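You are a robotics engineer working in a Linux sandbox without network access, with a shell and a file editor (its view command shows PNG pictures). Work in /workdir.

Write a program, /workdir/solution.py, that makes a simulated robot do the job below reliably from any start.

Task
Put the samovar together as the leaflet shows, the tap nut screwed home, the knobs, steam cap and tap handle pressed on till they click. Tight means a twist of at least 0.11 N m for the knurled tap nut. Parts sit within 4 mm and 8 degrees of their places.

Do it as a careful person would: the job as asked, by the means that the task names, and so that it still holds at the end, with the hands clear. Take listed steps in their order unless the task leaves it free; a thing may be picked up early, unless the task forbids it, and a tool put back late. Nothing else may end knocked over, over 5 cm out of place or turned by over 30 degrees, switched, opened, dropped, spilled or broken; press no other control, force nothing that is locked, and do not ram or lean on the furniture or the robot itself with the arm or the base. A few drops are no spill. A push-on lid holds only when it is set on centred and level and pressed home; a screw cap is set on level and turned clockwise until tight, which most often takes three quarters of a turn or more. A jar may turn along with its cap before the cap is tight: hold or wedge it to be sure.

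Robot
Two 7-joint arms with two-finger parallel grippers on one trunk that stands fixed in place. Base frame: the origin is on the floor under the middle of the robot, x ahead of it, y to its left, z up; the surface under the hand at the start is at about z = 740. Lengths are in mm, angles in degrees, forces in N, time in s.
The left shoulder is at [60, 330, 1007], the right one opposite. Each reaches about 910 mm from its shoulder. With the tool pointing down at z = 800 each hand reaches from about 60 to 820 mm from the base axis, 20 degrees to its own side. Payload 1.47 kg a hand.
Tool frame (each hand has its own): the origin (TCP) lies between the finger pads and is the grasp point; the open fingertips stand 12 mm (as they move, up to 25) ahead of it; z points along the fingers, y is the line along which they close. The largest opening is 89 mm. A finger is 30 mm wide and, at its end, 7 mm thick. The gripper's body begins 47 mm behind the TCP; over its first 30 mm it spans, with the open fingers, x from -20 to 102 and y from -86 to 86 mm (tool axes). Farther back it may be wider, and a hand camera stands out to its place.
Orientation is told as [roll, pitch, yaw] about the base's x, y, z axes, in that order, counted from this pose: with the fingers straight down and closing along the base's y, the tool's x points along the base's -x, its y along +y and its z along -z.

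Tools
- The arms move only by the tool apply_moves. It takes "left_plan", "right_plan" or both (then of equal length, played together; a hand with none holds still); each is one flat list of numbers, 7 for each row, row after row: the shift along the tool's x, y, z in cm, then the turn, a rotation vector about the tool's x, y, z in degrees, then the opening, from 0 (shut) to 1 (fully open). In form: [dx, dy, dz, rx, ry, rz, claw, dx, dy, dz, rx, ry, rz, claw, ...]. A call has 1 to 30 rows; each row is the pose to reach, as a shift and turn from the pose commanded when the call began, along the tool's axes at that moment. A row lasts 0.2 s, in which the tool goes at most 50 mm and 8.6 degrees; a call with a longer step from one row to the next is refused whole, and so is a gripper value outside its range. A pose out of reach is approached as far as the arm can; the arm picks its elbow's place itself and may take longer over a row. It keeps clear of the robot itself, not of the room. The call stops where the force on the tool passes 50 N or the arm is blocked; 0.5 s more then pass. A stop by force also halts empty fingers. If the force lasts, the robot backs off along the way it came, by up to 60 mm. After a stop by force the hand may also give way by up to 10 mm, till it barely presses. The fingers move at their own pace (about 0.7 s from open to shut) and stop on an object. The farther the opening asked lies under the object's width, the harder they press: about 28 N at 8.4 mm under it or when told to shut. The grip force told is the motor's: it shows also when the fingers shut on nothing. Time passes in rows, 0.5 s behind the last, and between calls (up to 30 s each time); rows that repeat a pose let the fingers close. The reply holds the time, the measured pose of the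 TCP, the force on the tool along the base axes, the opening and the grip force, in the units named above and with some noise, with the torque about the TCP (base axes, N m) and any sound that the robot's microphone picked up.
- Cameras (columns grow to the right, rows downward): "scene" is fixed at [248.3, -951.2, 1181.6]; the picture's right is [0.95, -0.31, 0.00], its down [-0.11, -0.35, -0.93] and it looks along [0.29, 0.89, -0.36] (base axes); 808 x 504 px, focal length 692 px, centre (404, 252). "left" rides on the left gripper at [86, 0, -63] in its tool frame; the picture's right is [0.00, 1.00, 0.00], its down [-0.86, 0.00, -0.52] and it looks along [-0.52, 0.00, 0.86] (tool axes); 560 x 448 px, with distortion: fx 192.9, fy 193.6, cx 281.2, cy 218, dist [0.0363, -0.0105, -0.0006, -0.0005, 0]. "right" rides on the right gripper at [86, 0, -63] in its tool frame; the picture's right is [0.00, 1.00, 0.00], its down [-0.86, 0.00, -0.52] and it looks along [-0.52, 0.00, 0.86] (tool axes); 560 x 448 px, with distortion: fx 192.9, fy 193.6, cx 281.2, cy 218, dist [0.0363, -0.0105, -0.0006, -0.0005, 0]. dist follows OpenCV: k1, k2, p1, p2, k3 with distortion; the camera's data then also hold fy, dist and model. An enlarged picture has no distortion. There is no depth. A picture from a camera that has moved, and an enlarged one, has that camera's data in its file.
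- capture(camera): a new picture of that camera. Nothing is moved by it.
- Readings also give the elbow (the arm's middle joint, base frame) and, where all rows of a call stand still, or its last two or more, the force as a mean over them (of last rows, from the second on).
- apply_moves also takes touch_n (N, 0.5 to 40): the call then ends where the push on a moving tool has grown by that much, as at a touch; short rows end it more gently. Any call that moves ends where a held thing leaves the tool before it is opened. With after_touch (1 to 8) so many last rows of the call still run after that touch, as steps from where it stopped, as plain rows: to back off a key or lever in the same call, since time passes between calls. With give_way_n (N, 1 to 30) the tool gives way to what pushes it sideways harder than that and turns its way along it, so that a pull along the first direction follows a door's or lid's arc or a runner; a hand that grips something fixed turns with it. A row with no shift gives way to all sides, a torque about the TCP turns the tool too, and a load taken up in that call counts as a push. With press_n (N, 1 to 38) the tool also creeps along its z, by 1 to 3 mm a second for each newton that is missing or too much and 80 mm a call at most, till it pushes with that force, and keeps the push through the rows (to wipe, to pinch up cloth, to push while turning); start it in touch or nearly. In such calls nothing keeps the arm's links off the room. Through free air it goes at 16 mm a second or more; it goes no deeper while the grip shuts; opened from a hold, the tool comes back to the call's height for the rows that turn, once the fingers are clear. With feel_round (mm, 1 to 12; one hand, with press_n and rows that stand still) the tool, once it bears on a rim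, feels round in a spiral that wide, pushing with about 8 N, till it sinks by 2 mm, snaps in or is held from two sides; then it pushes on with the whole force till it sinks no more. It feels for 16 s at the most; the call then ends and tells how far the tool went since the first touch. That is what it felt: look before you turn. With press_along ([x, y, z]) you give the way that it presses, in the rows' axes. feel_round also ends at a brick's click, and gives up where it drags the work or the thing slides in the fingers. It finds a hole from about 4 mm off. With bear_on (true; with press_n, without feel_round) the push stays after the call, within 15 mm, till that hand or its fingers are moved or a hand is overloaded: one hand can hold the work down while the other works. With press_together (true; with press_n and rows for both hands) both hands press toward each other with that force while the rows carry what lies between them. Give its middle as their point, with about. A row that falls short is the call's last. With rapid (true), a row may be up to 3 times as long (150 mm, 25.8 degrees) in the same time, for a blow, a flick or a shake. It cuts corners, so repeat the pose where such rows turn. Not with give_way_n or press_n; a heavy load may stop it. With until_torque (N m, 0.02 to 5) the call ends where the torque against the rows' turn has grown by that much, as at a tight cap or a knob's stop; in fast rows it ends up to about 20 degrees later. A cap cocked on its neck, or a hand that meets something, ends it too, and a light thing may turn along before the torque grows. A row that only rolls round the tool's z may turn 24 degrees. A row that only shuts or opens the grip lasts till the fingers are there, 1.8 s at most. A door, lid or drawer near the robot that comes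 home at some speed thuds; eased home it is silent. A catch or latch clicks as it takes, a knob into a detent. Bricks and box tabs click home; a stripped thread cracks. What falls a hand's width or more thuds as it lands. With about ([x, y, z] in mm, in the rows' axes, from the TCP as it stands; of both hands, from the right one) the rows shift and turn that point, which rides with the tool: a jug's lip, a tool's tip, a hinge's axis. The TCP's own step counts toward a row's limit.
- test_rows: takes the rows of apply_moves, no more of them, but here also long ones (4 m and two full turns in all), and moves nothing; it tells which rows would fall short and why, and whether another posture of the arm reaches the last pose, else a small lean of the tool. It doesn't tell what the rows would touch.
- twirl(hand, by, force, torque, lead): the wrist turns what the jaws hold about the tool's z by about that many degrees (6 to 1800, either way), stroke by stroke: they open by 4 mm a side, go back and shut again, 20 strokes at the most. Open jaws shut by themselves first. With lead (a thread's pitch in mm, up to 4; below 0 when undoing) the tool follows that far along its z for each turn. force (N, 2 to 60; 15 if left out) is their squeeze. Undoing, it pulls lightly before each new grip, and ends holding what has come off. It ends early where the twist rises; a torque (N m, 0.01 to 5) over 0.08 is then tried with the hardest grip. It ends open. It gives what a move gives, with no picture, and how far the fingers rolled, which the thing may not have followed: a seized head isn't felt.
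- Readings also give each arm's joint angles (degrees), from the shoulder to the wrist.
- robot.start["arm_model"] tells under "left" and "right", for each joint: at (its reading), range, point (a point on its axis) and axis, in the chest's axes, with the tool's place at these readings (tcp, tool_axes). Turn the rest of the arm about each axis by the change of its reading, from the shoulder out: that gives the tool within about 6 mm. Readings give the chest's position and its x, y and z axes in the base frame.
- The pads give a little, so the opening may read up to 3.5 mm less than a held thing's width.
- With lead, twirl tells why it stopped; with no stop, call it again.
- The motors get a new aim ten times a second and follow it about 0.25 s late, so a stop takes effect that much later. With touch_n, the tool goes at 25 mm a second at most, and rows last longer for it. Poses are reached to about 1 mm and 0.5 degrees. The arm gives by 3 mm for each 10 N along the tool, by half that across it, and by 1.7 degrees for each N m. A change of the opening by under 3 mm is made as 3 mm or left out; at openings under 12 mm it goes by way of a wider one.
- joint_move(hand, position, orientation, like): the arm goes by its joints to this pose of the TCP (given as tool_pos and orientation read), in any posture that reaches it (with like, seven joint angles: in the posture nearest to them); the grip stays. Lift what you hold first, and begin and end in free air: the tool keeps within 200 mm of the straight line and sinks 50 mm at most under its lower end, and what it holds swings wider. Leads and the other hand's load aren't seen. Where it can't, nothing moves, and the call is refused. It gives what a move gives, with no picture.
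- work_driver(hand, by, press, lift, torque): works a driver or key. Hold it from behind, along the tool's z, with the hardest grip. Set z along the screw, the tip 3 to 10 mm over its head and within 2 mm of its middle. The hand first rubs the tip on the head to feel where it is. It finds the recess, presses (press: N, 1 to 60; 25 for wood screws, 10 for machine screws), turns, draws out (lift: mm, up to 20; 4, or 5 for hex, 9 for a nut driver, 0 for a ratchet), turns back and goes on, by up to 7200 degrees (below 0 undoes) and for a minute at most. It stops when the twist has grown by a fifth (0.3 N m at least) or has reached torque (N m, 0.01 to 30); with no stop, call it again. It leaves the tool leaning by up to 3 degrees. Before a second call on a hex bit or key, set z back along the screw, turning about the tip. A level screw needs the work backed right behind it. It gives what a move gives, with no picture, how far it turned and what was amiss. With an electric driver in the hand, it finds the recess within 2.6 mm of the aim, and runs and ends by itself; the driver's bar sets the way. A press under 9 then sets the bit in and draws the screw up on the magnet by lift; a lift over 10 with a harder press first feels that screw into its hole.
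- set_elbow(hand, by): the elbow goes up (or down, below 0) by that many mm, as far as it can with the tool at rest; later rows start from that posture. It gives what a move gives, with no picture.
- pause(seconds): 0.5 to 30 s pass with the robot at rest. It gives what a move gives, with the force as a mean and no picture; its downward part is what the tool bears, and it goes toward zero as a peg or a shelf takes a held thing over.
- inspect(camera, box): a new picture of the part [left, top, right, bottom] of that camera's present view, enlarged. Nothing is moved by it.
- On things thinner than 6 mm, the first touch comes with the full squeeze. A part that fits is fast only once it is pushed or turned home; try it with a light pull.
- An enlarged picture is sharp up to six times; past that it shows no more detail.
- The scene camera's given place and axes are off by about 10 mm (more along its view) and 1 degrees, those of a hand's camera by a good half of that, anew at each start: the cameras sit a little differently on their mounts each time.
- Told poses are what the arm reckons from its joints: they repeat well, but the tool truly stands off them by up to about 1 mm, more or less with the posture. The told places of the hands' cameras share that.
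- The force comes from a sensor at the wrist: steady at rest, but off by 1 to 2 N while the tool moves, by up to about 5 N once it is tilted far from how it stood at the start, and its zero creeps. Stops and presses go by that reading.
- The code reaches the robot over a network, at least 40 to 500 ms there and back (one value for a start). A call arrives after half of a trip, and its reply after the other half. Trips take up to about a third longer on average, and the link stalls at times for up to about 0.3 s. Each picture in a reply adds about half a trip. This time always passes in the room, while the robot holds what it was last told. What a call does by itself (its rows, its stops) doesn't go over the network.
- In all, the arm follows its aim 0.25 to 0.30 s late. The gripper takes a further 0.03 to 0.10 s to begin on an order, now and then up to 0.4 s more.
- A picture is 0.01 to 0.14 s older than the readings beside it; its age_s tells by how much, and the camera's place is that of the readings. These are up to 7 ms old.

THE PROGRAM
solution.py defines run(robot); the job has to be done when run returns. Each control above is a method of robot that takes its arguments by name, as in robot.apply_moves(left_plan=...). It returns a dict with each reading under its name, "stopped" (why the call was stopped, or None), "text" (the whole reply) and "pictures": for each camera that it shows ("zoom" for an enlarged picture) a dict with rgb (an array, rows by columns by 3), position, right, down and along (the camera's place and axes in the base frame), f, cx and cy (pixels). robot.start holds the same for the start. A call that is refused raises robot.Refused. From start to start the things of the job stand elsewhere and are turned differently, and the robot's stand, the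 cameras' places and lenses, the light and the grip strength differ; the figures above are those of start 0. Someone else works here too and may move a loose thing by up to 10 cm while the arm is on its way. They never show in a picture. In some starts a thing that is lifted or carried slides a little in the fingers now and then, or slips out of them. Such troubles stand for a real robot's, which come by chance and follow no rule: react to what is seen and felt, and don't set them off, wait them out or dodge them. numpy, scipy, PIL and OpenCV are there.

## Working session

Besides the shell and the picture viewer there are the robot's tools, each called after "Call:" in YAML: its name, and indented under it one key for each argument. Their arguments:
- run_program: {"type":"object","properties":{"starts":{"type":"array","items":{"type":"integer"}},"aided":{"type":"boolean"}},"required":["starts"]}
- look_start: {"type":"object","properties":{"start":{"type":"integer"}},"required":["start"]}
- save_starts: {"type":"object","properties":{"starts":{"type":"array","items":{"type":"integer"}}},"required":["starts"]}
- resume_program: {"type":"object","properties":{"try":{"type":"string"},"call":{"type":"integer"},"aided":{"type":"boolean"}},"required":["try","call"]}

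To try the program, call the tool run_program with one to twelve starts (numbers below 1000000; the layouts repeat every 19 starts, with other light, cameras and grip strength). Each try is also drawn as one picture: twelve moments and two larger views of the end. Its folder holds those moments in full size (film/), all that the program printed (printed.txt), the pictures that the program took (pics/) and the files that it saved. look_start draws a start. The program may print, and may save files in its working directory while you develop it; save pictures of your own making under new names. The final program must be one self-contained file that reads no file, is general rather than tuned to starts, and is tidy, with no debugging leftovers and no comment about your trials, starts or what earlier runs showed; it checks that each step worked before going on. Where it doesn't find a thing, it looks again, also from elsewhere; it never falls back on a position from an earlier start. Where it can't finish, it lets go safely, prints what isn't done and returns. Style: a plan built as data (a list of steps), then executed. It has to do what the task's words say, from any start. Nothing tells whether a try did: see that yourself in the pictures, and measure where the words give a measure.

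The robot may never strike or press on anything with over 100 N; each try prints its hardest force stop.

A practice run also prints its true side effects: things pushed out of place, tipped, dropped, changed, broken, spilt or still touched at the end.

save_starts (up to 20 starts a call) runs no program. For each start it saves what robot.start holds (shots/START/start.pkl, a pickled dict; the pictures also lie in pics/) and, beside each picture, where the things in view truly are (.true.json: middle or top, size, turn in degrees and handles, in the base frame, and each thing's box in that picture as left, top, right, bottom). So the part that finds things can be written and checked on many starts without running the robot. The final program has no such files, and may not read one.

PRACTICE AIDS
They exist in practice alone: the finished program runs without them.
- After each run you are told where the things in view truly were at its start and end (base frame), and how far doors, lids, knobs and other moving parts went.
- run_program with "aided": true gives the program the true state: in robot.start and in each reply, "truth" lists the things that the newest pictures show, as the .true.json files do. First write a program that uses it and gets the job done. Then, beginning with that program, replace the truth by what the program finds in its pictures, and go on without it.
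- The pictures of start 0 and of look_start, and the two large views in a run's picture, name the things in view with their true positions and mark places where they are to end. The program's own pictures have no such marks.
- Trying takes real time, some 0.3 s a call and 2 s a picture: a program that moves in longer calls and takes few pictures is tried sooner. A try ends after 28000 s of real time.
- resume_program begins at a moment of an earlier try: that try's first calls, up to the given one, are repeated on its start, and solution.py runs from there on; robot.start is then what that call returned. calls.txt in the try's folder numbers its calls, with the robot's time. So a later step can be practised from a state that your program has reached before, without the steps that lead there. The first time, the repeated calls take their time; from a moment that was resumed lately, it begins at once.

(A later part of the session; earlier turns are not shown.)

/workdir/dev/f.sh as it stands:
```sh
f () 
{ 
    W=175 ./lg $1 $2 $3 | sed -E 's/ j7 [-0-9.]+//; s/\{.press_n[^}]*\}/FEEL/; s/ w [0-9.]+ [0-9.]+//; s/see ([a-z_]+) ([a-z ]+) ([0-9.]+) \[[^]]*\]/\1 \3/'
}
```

View /workdir/v/a.jpg

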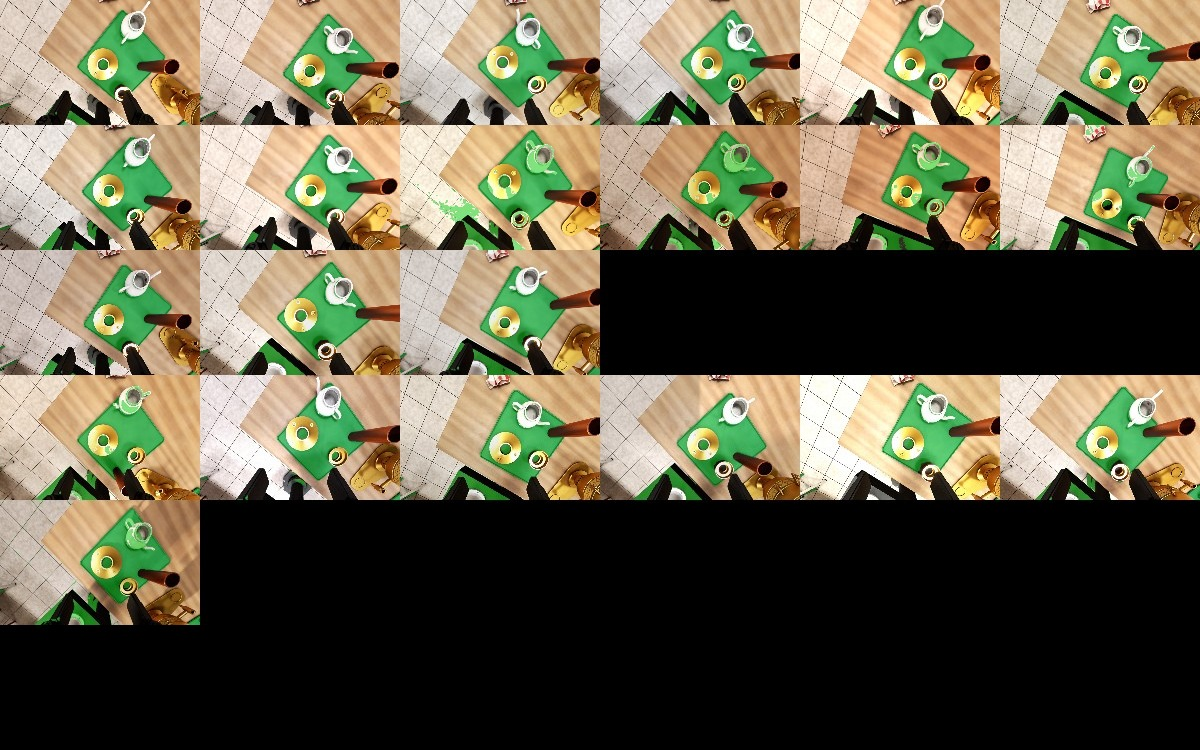

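Call:
run_program:
  starts: [57,58,59,60,65,66,67,50,70,71,74,75]
  aided: true

```text
start 57: the program ran to its end; ended at 1103 s after 542 calls; force stops 0; side effects: none; picture: runs/017_start57/film.png
truly, at the start (base frame, mm): samovar body middle [562.0, 38.0, 815.0], turned 178.0 degrees; copper drip bowl middle [542.0, -230.0, 757.0], turned -90.0 degrees; tap cone middle [509.0, -292.0, 767.0], turned 15.0 degrees; wooden handle grip middle [401.0, -180.0, 755.0], turned -120.0 degrees; wooden handle grip middle [415.0, -235.0, 754.0], turned -90.0 degrees; copper fire tube middle [557.0, 254.0, 814.0], turned -29.0 degrees; charcoal basket middle [635.0, -355.0, 782.0], turned 36.0 degrees; samovar lid middle [447.0, 395.0, 759.0], turned -91.0 degrees; samovar crown middle [406.0, 245.0, 765.0], turned -117.0 degrees; china teapot middle [623.0, 400.0, 779.0], turned 7.0 degrees; tea strainer middle [629.0, -274.0, 766.0], turned -177.0 degrees; china teapot lid middle [395.0, -329.0, 759.0], turned 94.0 degrees; knurled tap nut middle [477.0, -230.0, 750.0], turned -115.0 degrees; tap handle middle [483.0, -336.0, 751.0], turned 119.0 degrees; black lid knob middle [336.0, -327.0, 751.0], turned 75.0 degrees; black lid knob middle [427.0, -397.0, 755.0], turned 29.0 degrees
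truly, at the end (base frame, mm): samovar body middle [563.0, 38.0, 815.0], turned 178.0 degrees; copper drip bowl middle [567.0, 128.0, 759.0], turned -63.0 degrees; tap cone middle [565.0, 102.0, 829.0], turned 53.0 degrees; wooden handle grip middle [665.0, -18.0, 870.0], turned 179.0 degrees; wooden handle grip middle [457.0, -9.0, 870.0], turned -2.0 degrees; copper fire tube middle [561.0, -15.0, 862.0], turned -62.0 degrees; charcoal basket middle [561.0, -15.0, 908.0], turned 72.0 degrees; samovar lid middle [561.0, -15.0, 899.0], turned 178.0 degrees; samovar crown middle [561.0, -15.0, 941.0], turned -138.0 degrees; china teapot middle [561.0, -15.0, 987.0], turned 175.0 degrees; tea strainer middle [562.0, -16.0, 1008.0], turned -147.0 degrees; china teapot lid middle [563.0, -16.0, 1039.0], turned 129.0 degrees; knurled tap nut middle [565.0, 103.0, 826.0], turned -82.0 degrees; tap handle middle [565.0, 102.0, 863.0], turned 178.0 degrees; black lid knob middle [613.0, -17.0, 908.0], turned 90.0 degrees; black lid knob middle [509.0, -13.0, 908.0], turned 92.0 degrees
Trouble: the grip does not go into its place
The samovar is put together.

start 58: the program ran to its end; ended at 1105 s after 574 calls; force stops 0; side effects: none; picture: runs/017_start58/film.png
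truly, at the start (base frame, mm): samovar body middle [380.0, -29.0, 815.0], turned -98.0 degrees; copper drip bowl middle [442.0, -280.0, 757.0], turned -90.0 degrees; tap cone middle [346.0, -335.0, 767.0], turned -47.0 degrees; wooden handle grip middle [245.0, -462.0, 749.0], turned 171.0 degrees; wooden handle grip middle [425.0, -350.0, 753.0], turned 85.0 degrees; copper fire tube middle [529.0, 204.0, 814.0], turned -87.0 degrees; charcoal basket middle [487.0, -213.0, 782.0], turned 88.0 degrees; samovar lid middle [365.0, 336.0, 759.0], turned -87.0 degrees; samovar crown middle [401.0, 203.0, 765.0], turned 137.0 degrees; china teapot middle [512.0, 333.0, 779.0], turned -87.0 degrees; tea strainer middle [505.0, -320.0, 766.0], turned -90.0 degrees; china teapot lid middle [516.0, -392.0, 759.0], turned 79.0 degrees; knurled tap nut middle [338.0, -407.0, 750.0], turned -149.0 degrees; tap handle middle [410.0, -423.0, 751.0], turned -11.0 degrees; black lid knob middle [250.0, -278.0, 751.0], turned -16.0 degrees; black lid knob middle [306.0, -329.0, 755.0], turned -53.0 degrees
truly, at the end (base frame, mm): samovar body middle [380.0, -30.0, 815.0], turned -98.0 degrees; copper drip bowl middle [292.0, -17.0, 759.0], turned -60.0 degrees; tap cone middle [317.0, -20.0, 829.0], turned 77.0 degrees; wooden handle grip middle [420.0, -140.0, 870.0], turned -98.0 degrees; wooden handle grip middle [448.0, 66.0, 870.0], turned 83.0 degrees; copper fire tube middle [433.0, -37.0, 862.0], turned -114.0 degrees; charcoal basket middle [434.0, -37.0, 908.0], turned 110.0 degrees; samovar lid middle [433.0, -37.0, 899.0], turned -99.0 degrees; samovar crown middle [433.0, -36.0, 941.0], turned 112.0 degrees; china teapot middle [433.0, -36.0, 987.0], turned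 -98.0 degrees; tea strainer middle [434.0, -35.0, 1008.0], turned -52.0 degrees; china teapot lid middle [434.0, -34.0, 1039.0], turned 130.0 degrees; knurled tap nut middle [316.0, -21.0, 826.0], turned -85.0 degrees; tap handle middle [317.0, -20.0, 863.0], turned 78.0 degrees; black lid knob middle [425.0, -88.0, 908.0], turned -74.0 degrees; copper steam cap middle [384.0, -29.0, 904.0], turned -13.0 degrees
Trouble: the tap cone slipped out of the fingers
The samovar is put together.

start 59: the program ran to its end; ended at 1081 s after 506 calls; force stops 0; side effects: none; picture: runs/017_start59/film.png
truly, at the start (base frame, mm): samovar body middle [437.0, 95.0, 815.0], turned -98.0 degrees; copper drip bowl middle [492.0, -180.0, 757.0], turned -90.0 degrees; tap cone middle [384.0, -251.0, 767.0], turned -170.0 degrees; wooden handle grip middle [264.0, -162.0, 749.0], turned 24.0 degrees; wooden handle grip middle [365.0, -185.0, 754.0], turned -90.0 degrees; copper fire tube middle [569.0, 302.0, 814.0], turned -89.0 degrees; charcoal basket middle [516.0, -116.0, 782.0], turned -157.0 degrees; samovar lid middle [410.0, 440.0, 759.0], turned -89.0 degrees; samovar crown middle [448.0, 300.0, 765.0], turned 7.0 degrees; china teapot middle [557.0, 431.0, 779.0], turned -89.0 degrees; tea strainer middle [555.0, -220.0, 766.0], turned -90.0 degrees; china teapot lid middle [527.0, -310.0, 759.0], turned 150.0 degrees; knurled tap nut middle [353.0, -326.0, 750.0], turned 34.0 degrees; tap handle middle [420.0, -355.0, 752.0], turned 24.0 degrees; black lid knob middle [417.0, -136.0, 755.0], turned 156.0 degrees; black lid knob middle [417.0, -241.0, 755.0], turned -19.0 degrees
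truly, at the end (base frame, mm): samovar body middle [437.0, 94.0, 815.0], turned -97.0 degrees; copper drip bowl middle [347.0, 106.0, 759.0], turned -64.0 degrees; tap cone middle [372.0, 102.0, 829.0], turned -139.0 degrees; wooden handle grip middle [477.0, -16.0, 870.0], turned 83.0 degrees; wooden handle grip middle [506.0, 190.0, 870.0], turned -97.0 degrees; copper fire tube middle [490.0, 87.0, 862.0], turned -114.0 degrees; charcoal basket middle [490.0, 86.0, 908.0], turned -141.0 degrees; samovar lid middle [489.0, 87.0, 899.0], turned -97.0 degrees; samovar crown middle [489.0, 87.0, 941.0], turned -19.0 degrees; china teapot middle [490.0, 87.0, 987.0], turned -97.0 degrees; tea strainer middle [490.0, 89.0, 1008.0], turned -51.0 degrees; china teapot lid middle [490.0, 90.0, 1039.0], turned -172.0 degrees; knurled tap nut middle [373.0, 102.0, 826.0], turned 80.0 degrees; tap handle middle [372.0, 102.0, 863.0], turned 84.0 degrees; black lid knob middle [495.0, 138.0, 908.0], turned -146.0 degrees; black lid knob middle [482.0, 35.0, 908.0], turned 15.0 degrees
Trouble: the right hand fell short of its aim
The samovar is put together.

start 60: the program ran to its end; ended at 952 s after 486 calls; force stops 0; side effects: none; picture: runs/017_start60/film.png
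truly, at the start (base frame, mm): samovar body middle [509.0, 28.0, 815.0], turned -95.0 degrees; copper drip bowl middle [538.0, -295.0, 757.0], turned -172.0 degrees; tap cone middle [570.0, -356.0, 767.0], turned 132.0 degrees; wooden handle grip middle [418.0, -183.0, 754.0], turned -89.0 degrees; wooden handle grip middle [419.0, -282.0, 753.0], turned -96.0 degrees; copper fire tube middle [556.0, 232.0, 814.0], turned 52.0 degrees; charcoal basket middle [608.0, -184.0, 782.0], turned -89.0 degrees; samovar lid middle [461.0, 395.0, 759.0], turned -93.0 degrees; samovar crown middle [457.0, 238.0, 765.0], turned 81.0 degrees; china teapot middle [623.0, 413.0, 779.0], turned 177.0 degrees; tea strainer middle [610.0, -269.0, 766.0], turned -89.0 degrees; china teapot lid middle [629.0, -386.0, 759.0], turned 5.0 degrees; knurled tap nut middle [434.0, -355.0, 750.0], turned -122.0 degrees; tap handle middle [450.0, -400.0, 751.0], turned -88.0 degrees; black lid knob middle [483.0, -181.0, 755.0], turned -89.0 degrees; black lid knob middle [502.0, -401.0, 755.0], turned 138.0 degrees
truly, at the end (base frame, mm): samovar body middle [509.0, 27.0, 815.0], turned -95.0 degrees; copper drip bowl middle [421.0, 35.0, 759.0], turned -101.0 degrees; tap cone middle [445.0, 33.0, 829.0], turned 174.0 degrees; wooden handle grip middle [575.0, 126.0, 870.0], turned -95.0 degrees; wooden handle grip middle [555.0, -82.0, 870.0], turned -95.0 degrees; copper fire tube middle [563.0, 22.0, 862.0], turned 38.0 degrees; charcoal basket middle [563.0, 22.0, 908.0], turned -71.0 degrees; samovar lid middle [563.0, 21.0, 899.0], turned -95.0 degrees; samovar crown middle [563.0, 22.0, 941.0], turned 58.0 degrees; china teapot middle [563.0, 21.0, 987.0], turned -94.0 degrees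; tea strainer middle [563.0, 20.0, 1008.0], turned -61.0 degrees; china teapot lid middle [563.0, 20.0, 1039.0], turned 41.0 degrees; knurled tap nut middle [445.0, 33.0, 826.0], turned -65.0 degrees; tap handle middle [445.0, 33.0, 863.0], turned 85.0 degrees; black lid knob middle [567.0, 73.0, 908.0], turned -70.0 degrees; black lid knob middle [558.0, -31.0, 908.0], turned -149.0 degrees
The samovar is put together.

start 65: the program ran to its end; ended at 1254 s after 667 calls; force stops 0; side effects: none; picture: runs/017_start65/film.png
truly, at the start (base frame, mm): samovar body middle [523.0, -5.0, 815.0], turned 93.0 degrees; copper drip bowl middle [592.0, -280.0, 757.0], turned -90.0 degrees; tap cone middle [542.0, -454.0, 767.0], turned 75.0 degrees; wooden handle grip middle [465.0, -230.0, 754.0], turned -90.0 degrees; wooden handle grip middle [464.0, -314.0, 753.0], turned 36.0 degrees; copper fire tube middle [612.0, 195.0, 814.0], turned -123.0 degrees; charcoal basket middle [655.0, -235.0, 782.0], turned -90.0 degrees; samovar lid middle [497.0, 335.0, 759.0], turned -93.0 degrees; samovar crown middle [468.0, 184.0, 765.0], turned -55.0 degrees; china teapot middle [643.0, 316.0, 779.0], turned -93.0 degrees; tea strainer middle [451.0, -403.0, 766.0], turned -74.0 degrees; china teapot lid middle [655.0, -410.0, 759.0], turned -90.0 degrees; knurled tap nut middle [580.0, -341.0, 750.0], turned -3.0 degrees; tap handle middle [583.0, -446.0, 751.0], turned -89.0 degrees; black lid knob middle [399.0, -317.0, 751.0], turned -79.0 degrees; black lid knob middle [535.0, -322.0, 755.0], turned -133.0 degrees
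truly, at the end (base frame, mm): samovar body middle [527.0, 1.0, 815.0], turned 96.0 degrees; copper drip bowl middle [616.0, 9.0, 759.0], turned -69.0 degrees; tap cone middle [591.0, 8.0, 829.0], turned 125.0 degrees; wooden handle grip middle [486.0, -109.0, 870.0], turned -84.0 degrees; wooden handle grip middle [464.0, 98.0, 870.0], turned 97.0 degrees; copper fire tube middle [474.0, -5.0, 862.0], turned -144.0 degrees; charcoal basket middle [475.0, -4.0, 908.0], turned -62.0 degrees; samovar lid middle [474.0, -4.0, 899.0], turned 96.0 degrees; samovar crown middle [475.0, -5.0, 941.0], turned -63.0 degrees; china teapot middle [476.0, -4.0, 987.0], turned 96.0 degrees; tea strainer middle [476.0, -4.0, 1008.0], turned -31.0 degrees; china teapot lid middle [476.0, -3.0, 1039.0], turned -51.0 degrees; knurled tap nut middle [592.0, 8.0, 826.0], turned 40.0 degrees; tap handle middle [591.0, 8.0, 863.0], turned 100.0 degrees; black lid knob middle [469.0, 48.0, 908.0], turned -42.0 degrees; black lid knob middle [479.0, -56.0, 908.0], turned -107.0 degrees
Trouble: the drip bowl slipped out of the fingers
Trouble: the drip bowl is no longer where it was
Trouble: the right hand was stopped in row 4 (right hand): the held thing left the tool; the commanded pose is now the measured one
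The samovar is put together.

start 66: the program ran to its end; ended at 1276 s after 625 calls; force stops 2, the hardest at 76 N; side effects: none; picture: runs/017_start66/film.png
truly, at the start (base frame, mm): samovar body middle [447.0, 79.0, 815.0], turned -168.0 degrees; copper drip bowl middle [492.0, -180.0, 757.0], turned -90.0 degrees; tap cone middle [441.0, -223.0, 767.0], turned -172.0 degrees; wooden handle grip middle [365.0, -130.0, 754.0], turned -90.0 degrees; wooden handle grip middle [482.0, -325.0, 753.0], turned 160.0 degrees; copper fire tube middle [349.0, 285.0, 814.0], turned 150.0 degrees; charcoal basket middle [585.0, -136.0, 782.0], turned 152.0 degrees; samovar lid middle [398.0, 440.0, 759.0], turned -90.0 degrees; samovar crown middle [457.0, 298.0, 765.0], turned 75.0 degrees; china teapot middle [568.0, 477.0, 779.0], turned 155.0 degrees; tea strainer middle [574.0, -231.0, 766.0], turned -33.0 degrees; china teapot lid middle [580.0, -332.0, 759.0], turned -139.0 degrees; knurled tap nut middle [486.0, -260.0, 750.0], turned -128.0 degrees; tap handle middle [366.0, -350.0, 751.0], turned -94.0 degrees; black lid knob middle [430.0, -130.0, 755.0], turned -90.0 degrees; black lid knob middle [412.0, -285.0, 755.0], turned 44.0 degrees
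truly, at the end (base frame, mm): samovar body middle [514.0, 71.0, 815.0], turned -160.0 degrees; copper drip bowl middle [484.0, 155.0, 759.0], turned -71.0 degrees; tap cone middle [493.0, 132.0, 829.0], turned -138.0 degrees; wooden handle grip middle [630.0, 58.0, 870.0], turned 20.0 degrees; wooden handle grip middle [434.0, -15.0, 870.0], turned -160.0 degrees; copper fire tube middle [532.0, 21.0, 862.0], turned 131.0 degrees; charcoal basket middle [532.0, 21.0, 908.0], turned 169.0 degrees; samovar lid middle [532.0, 20.0, 899.0], turned -161.0 degrees; samovar crown middle [533.0, 20.0, 941.0], turned 52.0 degrees; china teapot middle [533.0, 21.0, 987.0], turned -160.0 degrees; tea strainer middle [532.0, 22.0, 1008.0], turned -12.0 degrees; china teapot lid middle [531.0, 21.0, 1039.0], turned -105.0 degrees; knurled tap nut middle [493.0, 132.0, 826.0], turned -93.0 degrees; tap handle middle [493.0, 132.0, 863.0], turned 20.0 degrees; black lid knob middle [581.0, 37.0, 908.0], turned -11.0 degrees; black lid knob middle [483.0, 3.0, 908.0], turned 82.0 degrees
Trouble: the drip bowl does not go into its place
Trouble: the drip bowl does not go into its place
The samovar is put together.

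start 67: the program ran to its end; ended at 938 s after 503 calls; force stops 0; side effects: none; picture: runs/017_start67/film.png
truly, at the start (base frame, mm): samovar body middle [572.0, 53.0, 815.0], turned -90.0 degrees; copper drip bowl middle [492.0, -230.0, 757.0], turned -90.0 degrees; tap cone middle [397.0, -287.0, 767.0], turned 3.0 degrees; wooden handle grip middle [350.0, -211.0, 753.0], turned 150.0 degrees; wooden handle grip middle [355.0, -341.0, 753.0], turned -64.0 degrees; copper fire tube middle [510.0, 249.0, 814.0], turned -19.0 degrees; charcoal basket middle [555.0, -185.0, 782.0], turned -90.0 degrees; samovar lid middle [416.0, 427.0, 759.0], turned 85.0 degrees; samovar crown middle [350.0, 280.0, 765.0], turned -74.0 degrees; china teapot middle [550.0, 388.0, 779.0], turned -94.0 degrees; tea strainer middle [555.0, -270.0, 766.0], turned -90.0 degrees; china teapot lid middle [555.0, -360.0, 759.0], turned -90.0 degrees; knurled tap nut middle [345.0, -395.0, 750.0], turned -65.0 degrees; tap handle middle [428.0, -319.0, 751.0], turned -73.0 degrees; black lid knob middle [430.0, -180.0, 755.0], turned -90.0 degrees; black lid knob middle [474.0, -326.0, 755.0], turned -148.0 degrees
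truly, at the end (base frame, mm): samovar body middle [572.0, 53.0, 815.0], turned -90.0 degrees; copper drip bowl middle [483.0, 52.0, 759.0], turned -43.0 degrees; tap cone middle [507.0, 52.0, 829.0], turned 34.0 degrees; wooden handle grip middle [626.0, 157.0, 870.0], turned -89.0 degrees; wooden handle grip middle [628.0, -50.0, 870.0], turned -90.0 degrees; copper fire tube middle [625.0, 53.0, 862.0], turned -31.0 degrees; charcoal basket middle [624.0, 53.0, 908.0], turned -64.0 degrees; samovar lid middle [625.0, 54.0, 899.0], turned -90.0 degrees; samovar crown middle [625.0, 54.0, 941.0], turned -88.0 degrees; china teapot middle [624.0, 53.0, 987.0], turned -88.0 degrees; tea strainer middle [625.0, 55.0, 1008.0], turned -70.0 degrees; china teapot lid middle [626.0, 55.0, 1039.0], turned -58.0 degrees; knurled tap nut middle [508.0, 53.0, 826.0], turned -23.0 degrees; tap handle middle [507.0, 52.0, 863.0], turned 90.0 degrees; black lid knob middle [625.0, 106.0, 908.0], turned -51.0 degrees; black lid knob middle [625.0, 2.0, 908.0], turned -108.0 degrees
Trouble: the right hand fell short of its aim
The samovar is put together.

start 50: the program ran to its end; ended at 979 s after 499 calls; force stops 0; side effects: none; picture: runs/017_start50/film.png
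truly, at the start (base frame, mm): samovar body middle [529.0, -14.0, 815.0], turned -82.0 degrees; copper drip bowl middle [542.0, -280.0, 757.0], turned -90.0 degrees; tap cone middle [449.0, -357.0, 767.0], turned 52.0 degrees; wooden handle grip middle [389.0, -226.0, 753.0], turned -3.0 degrees; wooden handle grip middle [449.0, -275.0, 754.0], turned 100.0 degrees; copper fire tube middle [562.0, 202.0, 814.0], turned 113.0 degrees; charcoal basket middle [605.0, -235.0, 782.0], turned -90.0 degrees; samovar lid middle [467.0, 336.0, 759.0], turned -88.0 degrees; samovar crown middle [473.0, 201.0, 765.0], turned -88.0 degrees; china teapot middle [627.0, 362.0, 779.0], turned 4.0 degrees; tea strainer middle [605.0, -320.0, 766.0], turned -90.0 degrees; china teapot lid middle [611.0, -428.0, 759.0], turned -2.0 degrees; knurled tap nut middle [392.0, -431.0, 750.0], turned 103.0 degrees; tap handle middle [449.0, -400.0, 751.0], turned -2.0 degrees; black lid knob middle [336.0, -313.0, 751.0], turned -167.0 degrees; black lid knob middle [538.0, -409.0, 755.0], turned -60.0 degrees
truly, at the end (base frame, mm): samovar body middle [601.0, -76.0, 815.0], turned -86.0 degrees; copper drip bowl middle [512.0, -84.0, 759.0], turned -37.0 degrees; tap cone middle [537.0, -81.0, 829.0], turned 85.0 degrees; wooden handle grip middle [646.0, 32.0, 870.0], turned 94.0 degrees; wooden handle grip middle [664.0, -176.0, 870.0], turned 94.0 degrees; copper fire tube middle [655.0, -73.0, 862.0], turned 93.0 degrees; charcoal basket middle [656.0, -73.0, 908.0], turned -73.0 degrees; samovar lid middle [655.0, -73.0, 899.0], turned -85.0 degrees; samovar crown middle [656.0, -73.0, 941.0], turned -109.0 degrees; china teapot middle [656.0, -72.0, 987.0], turned -86.0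 degrees; tea strainer middle [657.0, -73.0, 1008.0], turned -64.0 degrees; china teapot lid middle [657.0, -73.0, 1039.0], turned 32.0 degrees; knurled tap nut middle [537.0, -81.0, 826.0], turned 136.0 degrees; tap handle middle [537.0, -81.0, 863.0], turned 95.0 degrees; black lid knob middle [659.0, -125.0, 908.0], turned -91.0 degrees; black lid knob middle [650.0, -22.0, 908.0], turned -24.0 degrees
Trouble: the basket slipped out of the fingers
The samovar is put together.

start 70: the program ran to its end; ended at 1033 s after 518 calls; force stops 0; side effects: none; picture: runs/017_start70/film.png
truly, at the start (base frame, mm): samovar body middle [462.0, 75.0, 815.0], turned 82.0 degrees; copper drip bowl middle [488.0, -175.0, 757.0], turned -90.0 degrees; tap cone middle [482.0, -283.0, 767.0], turned 9.0 degrees; wooden handle grip middle [321.0, -273.0, 753.0], turned -6.0 degrees; wooden handle grip middle [393.0, -282.0, 753.0], turned 5.0 degrees; copper fire tube middle [565.0, 308.0, 814.0], turned -175.0 degrees; charcoal basket middle [569.0, -141.0, 782.0], turned 146.0 degrees; samovar lid middle [399.0, 417.0, 759.0], turned -87.0 degrees; samovar crown middle [365.0, 282.0, 765.0], turned 168.0 degrees; china teapot middle [576.0, 396.0, 779.0], turned 3.0 degrees; tea strainer middle [551.0, -215.0, 766.0], turned -90.0 degrees; china teapot lid middle [552.0, -305.0, 759.0], turned -90.0 degrees; knurled tap nut middle [348.0, -342.0, 750.0], turned -123.0 degrees; tap handle middle [343.0, -200.0, 751.0], turned 40.0 degrees; black lid knob middle [320.0, -123.0, 755.0], turned 72.0 degrees; black lid knob middle [466.0, -319.0, 755.0], turned 15.0 degrees
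truly, at the end (base frame, mm): samovar body middle [464.0, 74.0, 815.0], turned 82.0 degrees; copper drip bowl middle [554.0, 62.0, 759.0], turned -70.0 degrees; tap cone middle [528.0, 65.0, 829.0], turned 45.0 degrees; wooden handle grip middle [426.0, 184.0, 870.0], turned 83.0 degrees; wooden handle grip middle [396.0, -22.0, 870.0], turned 82.0 degrees; copper fire tube middle [411.0, 82.0, 862.0], turned 147.0 degrees; charcoal basket middle [412.0, 82.0, 908.0], turned 169.0 degrees; samovar lid middle [411.0, 81.0, 899.0], turned 80.0 degrees; samovar crown middle [412.0, 81.0, 941.0], turned 148.0 degrees; china teapot middle [413.0, 82.0, 987.0], turned 82.0 degrees; tea strainer middle [413.0, 82.0, 1008.0], turned -54.0 degrees; china teapot lid middle [414.0, 82.0, 1039.0], turned -37.0 degrees; knurled tap nut middle [528.0, 65.0, 826.0], turned -80.0 degrees; tap handle middle [528.0, 65.0, 863.0], turned 81.0 degrees; black lid knob middle [402.0, 30.0, 908.0], turned 139.0 degrees; black lid knob middle [421.0, 132.0, 908.0], turned 27.0 degrees
Trouble: the place of the drip bowl is not to be seen
The samovar is put together.

start 71: the program ran to its end; ended at 1628 s after 797 calls; force stops 0; side effects: none; picture: runs/017_start71/film.png
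truly, at the start (base frame, mm): samovar body middle [665.0, 65.0, 815.0], turned -91.0 degrees; copper drip bowl middle [642.0, -230.0, 757.0], turned -90.0 degrees; tap cone middle [574.0, -235.0, 767.0], turned 107.0 degrees; wooden handle grip middle [439.0, -358.0, 749.0], turned 10.0 degrees; wooden handle grip middle [515.0, -235.0, 754.0], turned -90.0 degrees; copper fire tube middle [694.0, 258.0, 814.0], turned -95.0 degrees; charcoal basket middle [738.0, -183.0, 782.0], turned 163.0 degrees; samovar lid middle [555.0, 428.0, 759.0], turned 174.0 degrees; samovar crown middle [584.0, 263.0, 765.0], turned -84.0 degrees; china teapot middle [692.0, 431.0, 779.0], turned 82.0 degrees; tea strainer middle [705.0, -270.0, 766.0], turned -90.0 degrees; china teapot lid middle [691.0, -389.0, 759.0], turned 22.0 degrees; knurled tap nut middle [570.0, -280.0, 750.0], turned 170.0 degrees; tap handle middle [651.0, -322.0, 751.0], turned -101.0 degrees; black lid knob middle [484.0, -322.0, 755.0], turned 94.0 degrees; black lid knob middle [616.0, -331.0, 755.0], turned -165.0 degrees
truly, at the end (base frame, mm): samovar body middle [665.0, 65.0, 815.0], turned -91.0 degrees; copper drip bowl middle [577.0, 67.0, 759.0], turned -47.0 degrees; tap cone middle [601.0, 67.0, 829.0], turned 129.0 degrees; wooden handle grip middle [717.0, -40.0, 870.0], turned -92.0 degrees; wooden handle grip middle [722.0, 168.0, 870.0], turned -91.0 degrees; copper fire tube middle [719.0, 64.0, 862.0], turned -104.0 degrees; charcoal basket middle [720.0, 63.0, 908.0], turned -178.0 degrees; samovar lid middle [719.0, 63.0, 899.0], turned -90.0 degrees; samovar crown middle [719.0, 63.0, 941.0], turned -116.0 degrees; china teapot middle [720.0, 62.0, 987.0], turned -91.0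 degrees; tea strainer middle [720.0, 61.0, 1008.0], turned -76.0 degrees; china teapot lid middle [721.0, 61.0, 1039.0], turned 50.0 degrees; knurled tap nut middle [601.0, 67.0, 826.0], turned -177.0 degrees; tap handle middle [601.0, 67.0, 863.0], turned -94.0 degrees; black lid knob middle [718.0, 11.0, 908.0], turned -31.0 degrees; black lid knob middle [719.0, 115.0, 908.0], turned 175.0 degrees
Trouble: the grip is no longer where it was
Trouble: the grip does not go into its place
Trouble: the grip does not go into its place
Trouble: the fingers missed the grip
The samovar is put together.

start 74: the program ran to its end; ended at 836 s after 460 calls; force stops 0; side effects: none; picture: runs/017_start74/film.png
truly, at the start (base frame, mm): samovar body middle [513.0, 29.0, 815.0], turned -3.0 degrees; copper drip bowl middle [492.0, -230.0, 757.0], turned -90.0 degrees; tap cone middle [345.0, -319.0, 767.0], turned 12.0 degrees; wooden handle grip middle [365.0, -180.0, 754.0], turned -90.0 degrees; wooden handle grip middle [408.0, -235.0, 753.0], turned 105.0 degrees; copper fire tube middle [509.0, 277.0, 814.0], turned -86.0 degrees; charcoal basket middle [568.0, -205.0, 782.0], turned 114.0 degrees; samovar lid middle [396.0, 409.0, 759.0], turned -84.0 degrees; samovar crown middle [362.0, 259.0, 765.0], turned -163.0 degrees; china teapot middle [544.0, 395.0, 779.0], turned -85.0 degrees; tea strainer middle [555.0, -270.0, 766.0], turned -90.0 degrees; china teapot lid middle [555.0, -360.0, 759.0], turned -90.0 degrees; knurled tap nut middle [387.0, -369.0, 750.0], turned 85.0 degrees; tap handle middle [457.0, -381.0, 751.0], turned 43.0 degrees; black lid knob middle [327.0, -357.0, 755.0], turned -146.0 degrees; black lid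 knob middle [465.0, -314.0, 755.0], turned -83.0 degrees
truly, at the end (base frame, mm): samovar body middle [515.0, 28.0, 815.0], turned -3.0 degrees; copper drip bowl middle [510.0, -63.0, 759.0], turned -49.0 degrees; tap cone middle [512.0, -37.0, 829.0], turned 35.0 degrees; wooden handle grip middle [413.0, 88.0, 870.0], turned -3.0 degrees; wooden handle grip middle [621.0, 77.0, 870.0], turned 178.0 degrees; copper fire tube middle [518.0, 81.0, 862.0], turned -104.0 degrees; charcoal basket middle [517.0, 81.0, 908.0], turned 134.0 degrees; samovar lid middle [518.0, 81.0, 899.0], turned -1.0 degrees; samovar crown middle [518.0, 82.0, 941.0], turned 173.0 degrees; china teapot middle [519.0, 82.0, 987.0], turned -3.0 degrees; tea strainer middle [519.0, 82.0, 1008.0], turned -60.0 degrees; china teapot lid middle [519.0, 82.0, 1039.0], turned -50.0 degrees; knurled tap nut middle [512.0, -37.0, 826.0], turned 136.0 degrees; tap handle middle [512.0, -37.0, 863.0], turned 178.0 degrees; black lid knob middle [570.0, 80.0, 908.0], turned 19.0 degrees; black lid knob middle [466.0, 82.0, 908.0], turned -44.0 degrees
The samovar is put together.

start 75: the program ran to its end; ended at 341 s after 189 calls; force stops 0; side effects: samovar grip on the floor; samovar cock on the floor; samovar bowl is still touched; picture: runs/017_start75/film.png
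truly, at the start (base frame, mm): samovar body middle [416.0, -30.0, 815.0], turned -88.0 degrees; copper drip bowl middle [411.0, -291.0, 757.0], turned -2.0 degrees; tap cone middle [404.0, -449.0, 767.0], turned -136.0 degrees; wooden handle grip middle [315.0, -230.0, 754.0], turned -90.0 degrees; wooden handle grip middle [315.0, -285.0, 754.0], turned -90.0 degrees; copper fire tube middle [530.0, 189.0, 814.0], turned -94.0 degrees; charcoal basket middle [505.0, -235.0, 782.0], turned -90.0 degrees; samovar lid middle [353.0, 334.0, 759.0], turned -91.0 degrees; samovar crown middle [338.0, 183.0, 765.0], turned 45.0 degrees; china teapot middle [522.0, 345.0, 779.0], turned 145.0 degrees; tea strainer middle [505.0, -320.0, 766.0], turned -90.0 degrees; china teapot lid middle [505.0, -410.0, 759.0], turned -90.0 degrees; knurled tap nut middle [367.0, -355.0, 750.0], turned -112.0 degrees; tap handle middle [447.0, -381.0, 751.0], turned -113.0 degrees; black lid knob middle [245.0, -263.0, 751.0], turned -11.0 degrees; black lid knob middle [316.0, -406.0, 755.0], turned -143.0 degrees
truly, at the end (base frame, mm): samovar body middle [297.0, -607.0, 874.0], turned -147.0 degrees; copper drip bowl middle [333.0, -483.0, 1061.0], turned 103.0 degrees; tap cone middle [533.0, -797.0, 7.0], turned -2.0 degrees; wooden handle grip middle [263.0, -564.0, 754.0], turned -66.0 degrees; wooden handle grip middle [184.0, -702.0, 9.0], turned 117.0 degrees; copper fire tube middle [530.0, 189.0, 814.0], turned -94.0 degrees; charcoal basket middle [273.0, -690.0, 761.0], turned -140.0 degrees; samovar lid middle [353.0, 334.0, 759.0], turned -91.0 degrees; samovar crown middle [338.0, 183.0, 765.0], turned 45.0 degrees; china teapot middle [522.0, 345.0, 779.0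], turned 145.0 degrees; tea strainer middle [467.0, -573.0, 766.0], turned -55.0 degrees; china teapot lid middle [493.0, -637.0, 759.0], turned -66.0 degrees; knurled tap nut middle [354.0, -653.0, 750.0], turned -90.0 degrees; tap handle middle [437.0, -637.0, 751.0], turned -70.0 degrees; black lid knob middle [245.0, -263.0, 751.0], turned -11.0 degrees; copper steam cap middle [368.0, -711.0, 751.0], turned -108.0 degrees
Trouble: the drip bowl does not go into its place
Trouble: the drip bowl is no longer where it was
Trouble: the drip bowl is not to be seen
^^^^^^^
  File "solution.py", line 1968, in f
    try: r=g(self,*a,**k)
           ~^^^^^^^^^^^^^
  File "solution.py", line 1580, in do
    thing = self.persist(self.place, step)
  File "solution.py", line 1555, in persist
    self.get_clear()
    ~~~~~~~~~~~~~~^^
  File "solution.py", line 1567, in get_clear
    self.put_by(hand)
    ~~~~~~~~~~~^^^^^^
  File "solution.py", line 1968, in f
    try: r=g(self,*a,**k)
           ~^^^^^^^^^^^^^
  File "solution.py", line 1812, in put_by
    for spot in bench.free_spots(thing, thing.centre):
                                        ^^^^^^^^^^^^
  File "solution.py", line 366, in centre
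    return carry(self.frame, self.shape.centre)
  File "solution.py", line 69, in carry
    return np.asarray(points, float) @ frame[:3, :3].T + frame[:3, 3]
                                       ~~~~~^^^^^^^^
TypeError: 'NoneType' object is not subscriptable
```

```bash
cd /workdir
source dev/f.sh; f 017_start75 56 125 | cut -c1-165
```

```text
[57] search body [0.62 0.1 0.07 0.07] [470.6 -27.7 737.82] lean 0 (([0.39,0.9 ,-2.34]),0,-88.0)
[57] == state drip bowl
[57] mounts [4.92 -6.13 -3.4 -0.27 -0.7 0.11] [-1.17 -4.56 6.62 -0.41 -0.43 0.02]
[57] plan drip bowl right cost 2.1 tilt -0>-0 open 78 to [327.42 -31.23 745.8]
[58] r 12 [412.4,-291.2,853.3] [0.2,0.0,-168.5] F [-0.2,0.2,0.1] 
[59] r 4 t8.0 [411.9,-290.3,800.4] [0.2,0.0,-168.4] F [0.0,-0.2,0.2] 
[60] pick 0.5 at [411.74 -290.5 744.] lean 0.0 err (([0.74,0.5 ,0.5]),0,-2.0)
[61] r 3 t8.0 [411.8,-290.3,783.7] [-0.4,-0.1,-168.3] F [0.2,-0.3,0.1] 
[62] r 1 [412.1,-290.5,783.9] [-0.5,-0.1,-168.4] F [0.1,0.1,0.2] 
[63] pick 0.56 at [411.89 -290.88 744.] lean 0.0 err (([0.9 ,0.13,0.5]),0,-2.0)
[64] r 2 [411.9,-291.0,798.7] [-0.4,-0.1,-168.4] F [-0.2,-0.1,-0.5] 
[65] r 2 [412.0,-290.6,870.1] [-0.2,-0.2,-168.4] F [-0.1,0.0,-0.6] 
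[66] r 12 [303.9,-30.0,878.1] [-0.5,0.5,-133.7] F [-0.1,-0.1,-0.6] 
[67] r 5 t8.0 [303.9,-31.0,793.1] [-0.4,-0.2,-133.7] F [0.0,-0.2,-0.6] 
[68] follow_slide 0.87 at [303.36 -31.88 751.43] lean 0.3 err (([0.31,0.08,-2.07]),0,32.0)
[68] ! slid drip bowl [-0.84 -0.04 1.44 0.03 0.47 -0.]
[68] see_base 0.95 at [469.69 -30.62 740.] lean 0.0 err (([-0.31,-1.05,-0.]),0,-88.0)
[69] r 4 [328.7,-28.8,794.2] [-0.4,-0.2,-133.7] F [-0.1,-0.1,-0.3] 
[70] follow_slide 0.93 at [327.91 -29.98 752.5] lean 0.1 err (([-0.11,-0.01,-2.]),0,32.0)
[70] see_base 0.95 at [470.83 -31.07 740.] lean 0.0 err (([0.83,-1.47,-0.]),0,-89.0)
[71] r 6 t3.0 [330.6,-27.1,790.4] [-0.4,-0.2,-133.7] F [1.2,-0.5,-0.2] TOUCH5
[72] r 4 t8.0 [330.4,-27.4,789.9] [-0.7,-0.8,-133.8] F [2.2,-1.6,0.8] TOUCH4
[73] follow_slide 0.93 at [329.32 -28.88 748.11] lean 0.4 err (([0.42,-0.86,-2.39]),1,32.0)
[74] r 7 t5.0 [330.6,-27.7,789.5] [-0.6,-0.1,-133.4] F [1.2,-2.5,1.2] Tz -0.05 TOUCH7
[75] r 6 t5.0 [329.3,-27.6,791.5] [-0.4,-0.5,-133.7] F [3.1,-1.8,0.1] TOUCH4
[76] r 7 t5.0 [328.6,-27.1,792.5] [-0.3,-0.5,-133.9] F [2.1,-3.8,0.5] Tz -0.09 TOUCH3
[77] r 7 t5.0 [329.9,-26.2,791.1] [-0.6,-0.2,-133.4] F [0.3,-1.4,-0.6] Tz -0.03 TOUCH6
[78] r 6 t5.0 [329.5,-26.4,792.0] [-0.5,-0.2,-133.4] F [0.2,-0.9,-0.5] TOUCH5
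[79] r 7 t5.0 [330.2,-27.3,789.2] [0.0,-0.5,-133.7] F [0.9,-2.0,1.2] Tz -0.03 TOUCH7
[80] r 3 [328.7,-27.0,794.0] [-0.5,-0.7,-133.7] F [0.4,-0.7,-0.6] 
[81] follow_slide 0.93 at [327.81 -28.26 752.21] lean 0.3 err (([-0.14,-0.23,-2.29]),1,32.0)
[81] see_base 0.93 at [470.71 -31.53 740.] lean 0.0 err (([0.73,-1.1 ,-0.]),0,-89.0)
[82] r 6 t3.0 [329.8,-26.1,793.3] [-0.7,-0.2,-133.2] F [-0.1,-0.6,-0.7] TOUCH3
[83] r 5 t8.0 [331.1,-25.4,789.6] [-0.3,0.1,-133.3] F [1.8,-2.0,0.2] TOUCH5
[84] follow_slide 0.89 at [330.87 -26.45 747.83] lean 0.6 err (([-0.24,-0.53,-1.67]),0,33.0)
[85] r 6 t5.0 [330.4,-25.2,790.6] [-0.7,-0.5,-133.4] F [2.1,-1.7,-0.5] TOUCH3
[86] r 6 t5.0 [330.3,-25.2,790.6] [-0.8,-0.6,-133.4] F [0.8,-2.2,-3.1] Tz -0.04 TOUCH2
[87] r 6 t5.0 [330.1,-24.3,790.7] [-1.0,-0.7,-133.3] F [-0.1,0.1,-0.4] TOUCH2
[88] r 7 t5.0 [329.6,-25.5,790.9] [-1.1,-0.9,-133.4] F [1.0,0.6,-4.0] Tz 0.04 TOUCH2
[89] r 7 t5.0 [329.6,-25.8,791.0] [-1.3,-1.1,-133.3] F [2.0,1.1,-4.2] Tz 0.06 TOUCH2
[90] r 8 t5.0 [328.9,-26.2,791.3] [-1.4,-1.3,-133.2] F [1.6,0.8,-3.9] Tz 0.04 TOUCH2
[91] r 7 t3.0 [329.2,-26.2,791.0] [-1.1,-1.0,-133.1] F [2.3,0.6,-4.4] Tz 0.04 TOUCH2
[92] r 5 t8.0 [330.8,-26.0,789.0] [-0.2,0.5,-133.8] F [1.8,-1.7,0.1] TOUCH5
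[93] follow_slide 0.92 at [330.52 -27.27 747.55] lean 0.9 err (([0.34,-0.38,-1.96]),1,32.0)
[94] r 7 t5.0 [329.7,-26.5,790.3] [-0.3,-0.1,-133.3] F [2.0,0.0,-3.7] Tz 0.03 TOUCH3
[95] r 7 t5.0 [329.8,-26.1,790.4] [-0.5,-0.3,-133.3] F [0.1,0.3,-1.2] TOUCH3
[96] r 7 t5.0 [329.3,-26.9,790.5] [-0.6,-0.4,-133.2] F [1.1,0.7,-4.0] Tz 0.04 TOUCH2
[97] r 6 t5.0 [329.3,-27.3,790.5] [-0.7,-0.6,-133.2] F [0.7,0.0,-0.7] TOUCH2
[98] r 7 t5.0 [328.8,-27.7,790.6] [-0.9,-0.8,-133.1] F [2.0,0.9,-4.6] Tz 0.05 TOUCH2
[99] r 7 t5.0 [329.5,-27.6,790.8] [-1.1,-1.0,-133.0] F [2.5,-0.5,-1.3] Tz 0.03 TOUCH2
[100] r 5 [303.4,-26.6,791.0] [-0.9,-0.8,-133.0] F [4.1,0.1,-10.4] Tz 0.05 
[101] r 3 [305.2,-23.4,794.4] [-0.4,-0.3,-132.9] F [-3.0,-0.4,-10.2] 
[101] !! trouble in place the drip bowl does not go into its place
[102] r 5 t10.0 [304.1,-24.2,818.8] [-0.6,-0.5,-132.8] F [-1.7,0.3,-16.2] Tz 0.12 
[103] r 2 [306.5,-24.2,879.6] [-1.1,-0.4,-133.4] F [4.3,0.1,-16.5] 
[104] r 6 [304.4,69.2,840.8] [2.7,1.5,-133.7] F [-5.7,-4.1,-2.6] Tz -0.71 
[105] r 4 t8.0 [302.8,68.6,840.8] [2.8,2.1,-134.5] F [-0.1,-2.3,-16.2] Tz -0.26 TOUCH1
[105] !! trouble in put_by the right hand was TOUCH1
[106] r 3 [305.8,71.6,844.7] [1.2,0.4,-134.8] F [-6.2,-1.1,-4.9] Tz -0.47 
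[107] r 4 t8.0 [305.2,70.9,844.7] [1.2,1.2,-135.6] F [-0.5,-2.5,-14.9] Tz -0.34 TOUCH1
[107] !! trouble in put_by the right hand was TOUCH1
[108] r 3 [304.6,72.4,843.8] [1.1,0.8,-135.5] F [-6.6,0.4,-4.2] Tz -0.33 
[109] r 4 t8.0 [303.2,72.2,844.3] [1.5,1.4,-136.1] F [-0.3,-2.5,-14.6] Tz -0.3 TOUCH1
[109] !! trouble in put_by the right hand was TOUCH1
[109] plan drip bowl right cost 2.5 tilt 3>0 open 78 to [327.76 -27.74 745.8]
[110] r 8 [301.3,72.2,864.9] [1.0,3.6,179.5] F [-1.7,1.8,-7.9] Tz 0.03 
[111] pick 0.26 at [296.91 70.72 823.8] lean 3.9 err (([0.06,-0.94,-4.73]),28,-18.0)
[111] !! trouble in place the drip bowl is no longer where it was
[112] r 5 t10.0 [303.4,71.1,881.0] [0.8,2.4,179.4] F [-0.3,-0.7,-9.9] Tz -0.13 
[113] r 4 [304.3,72.6,844.4] [0.2,0.3,-179.9] F [-5.9,7.8,0.4] Tz 0.03 
[114] r 4 t8.0 [303.5,73.9,842.6] [1.0,1.0,-179.8] F [-0.9,1.3,-8.8] TOUCH1
[114] !! trouble in put_by the right hand was TOUCH1
[115] r 3 [304.0,73.0,844.0] [0.0,0.7,-179.3] F [-8.7,9.1,2.1] Tz -0.06 
[116] r 4 t8.0 [304.1,73.7,842.9] [0.7,1.3,-179.3] F [-1.2,1.0,-8.6] TOUCH1
[116] !! trouble in put_by the right hand was TOUCH1
[117] r 3 [304.4,72.4,844.0] [0.0,0.7,-178.9] F [-7.7,8.0,0.7] 
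[118] r 4 t8.0 [303.8,73.1,842.6] [0.8,1.4,-178.9] F [-0.5,1.0,-8.9] TOUCH1
[118] !! trouble in put_by the right hand was TOUCH1
[119] r 1 [303.9,72.7,853.1] [0.9,1.3,-178.9] F [-1.1,0.2,-8.8] 
[120] r 26 [331.1,-487.0,1072.3] [0.0,-0.4,92.0] F [0.2,-0.2,-0.3] heard: thud,thud,thud,thud
[121] l 17 [288.7,47.1,937.5] [0.1,10.1,-116.7] F [0.5,0.7,0.1] 
```

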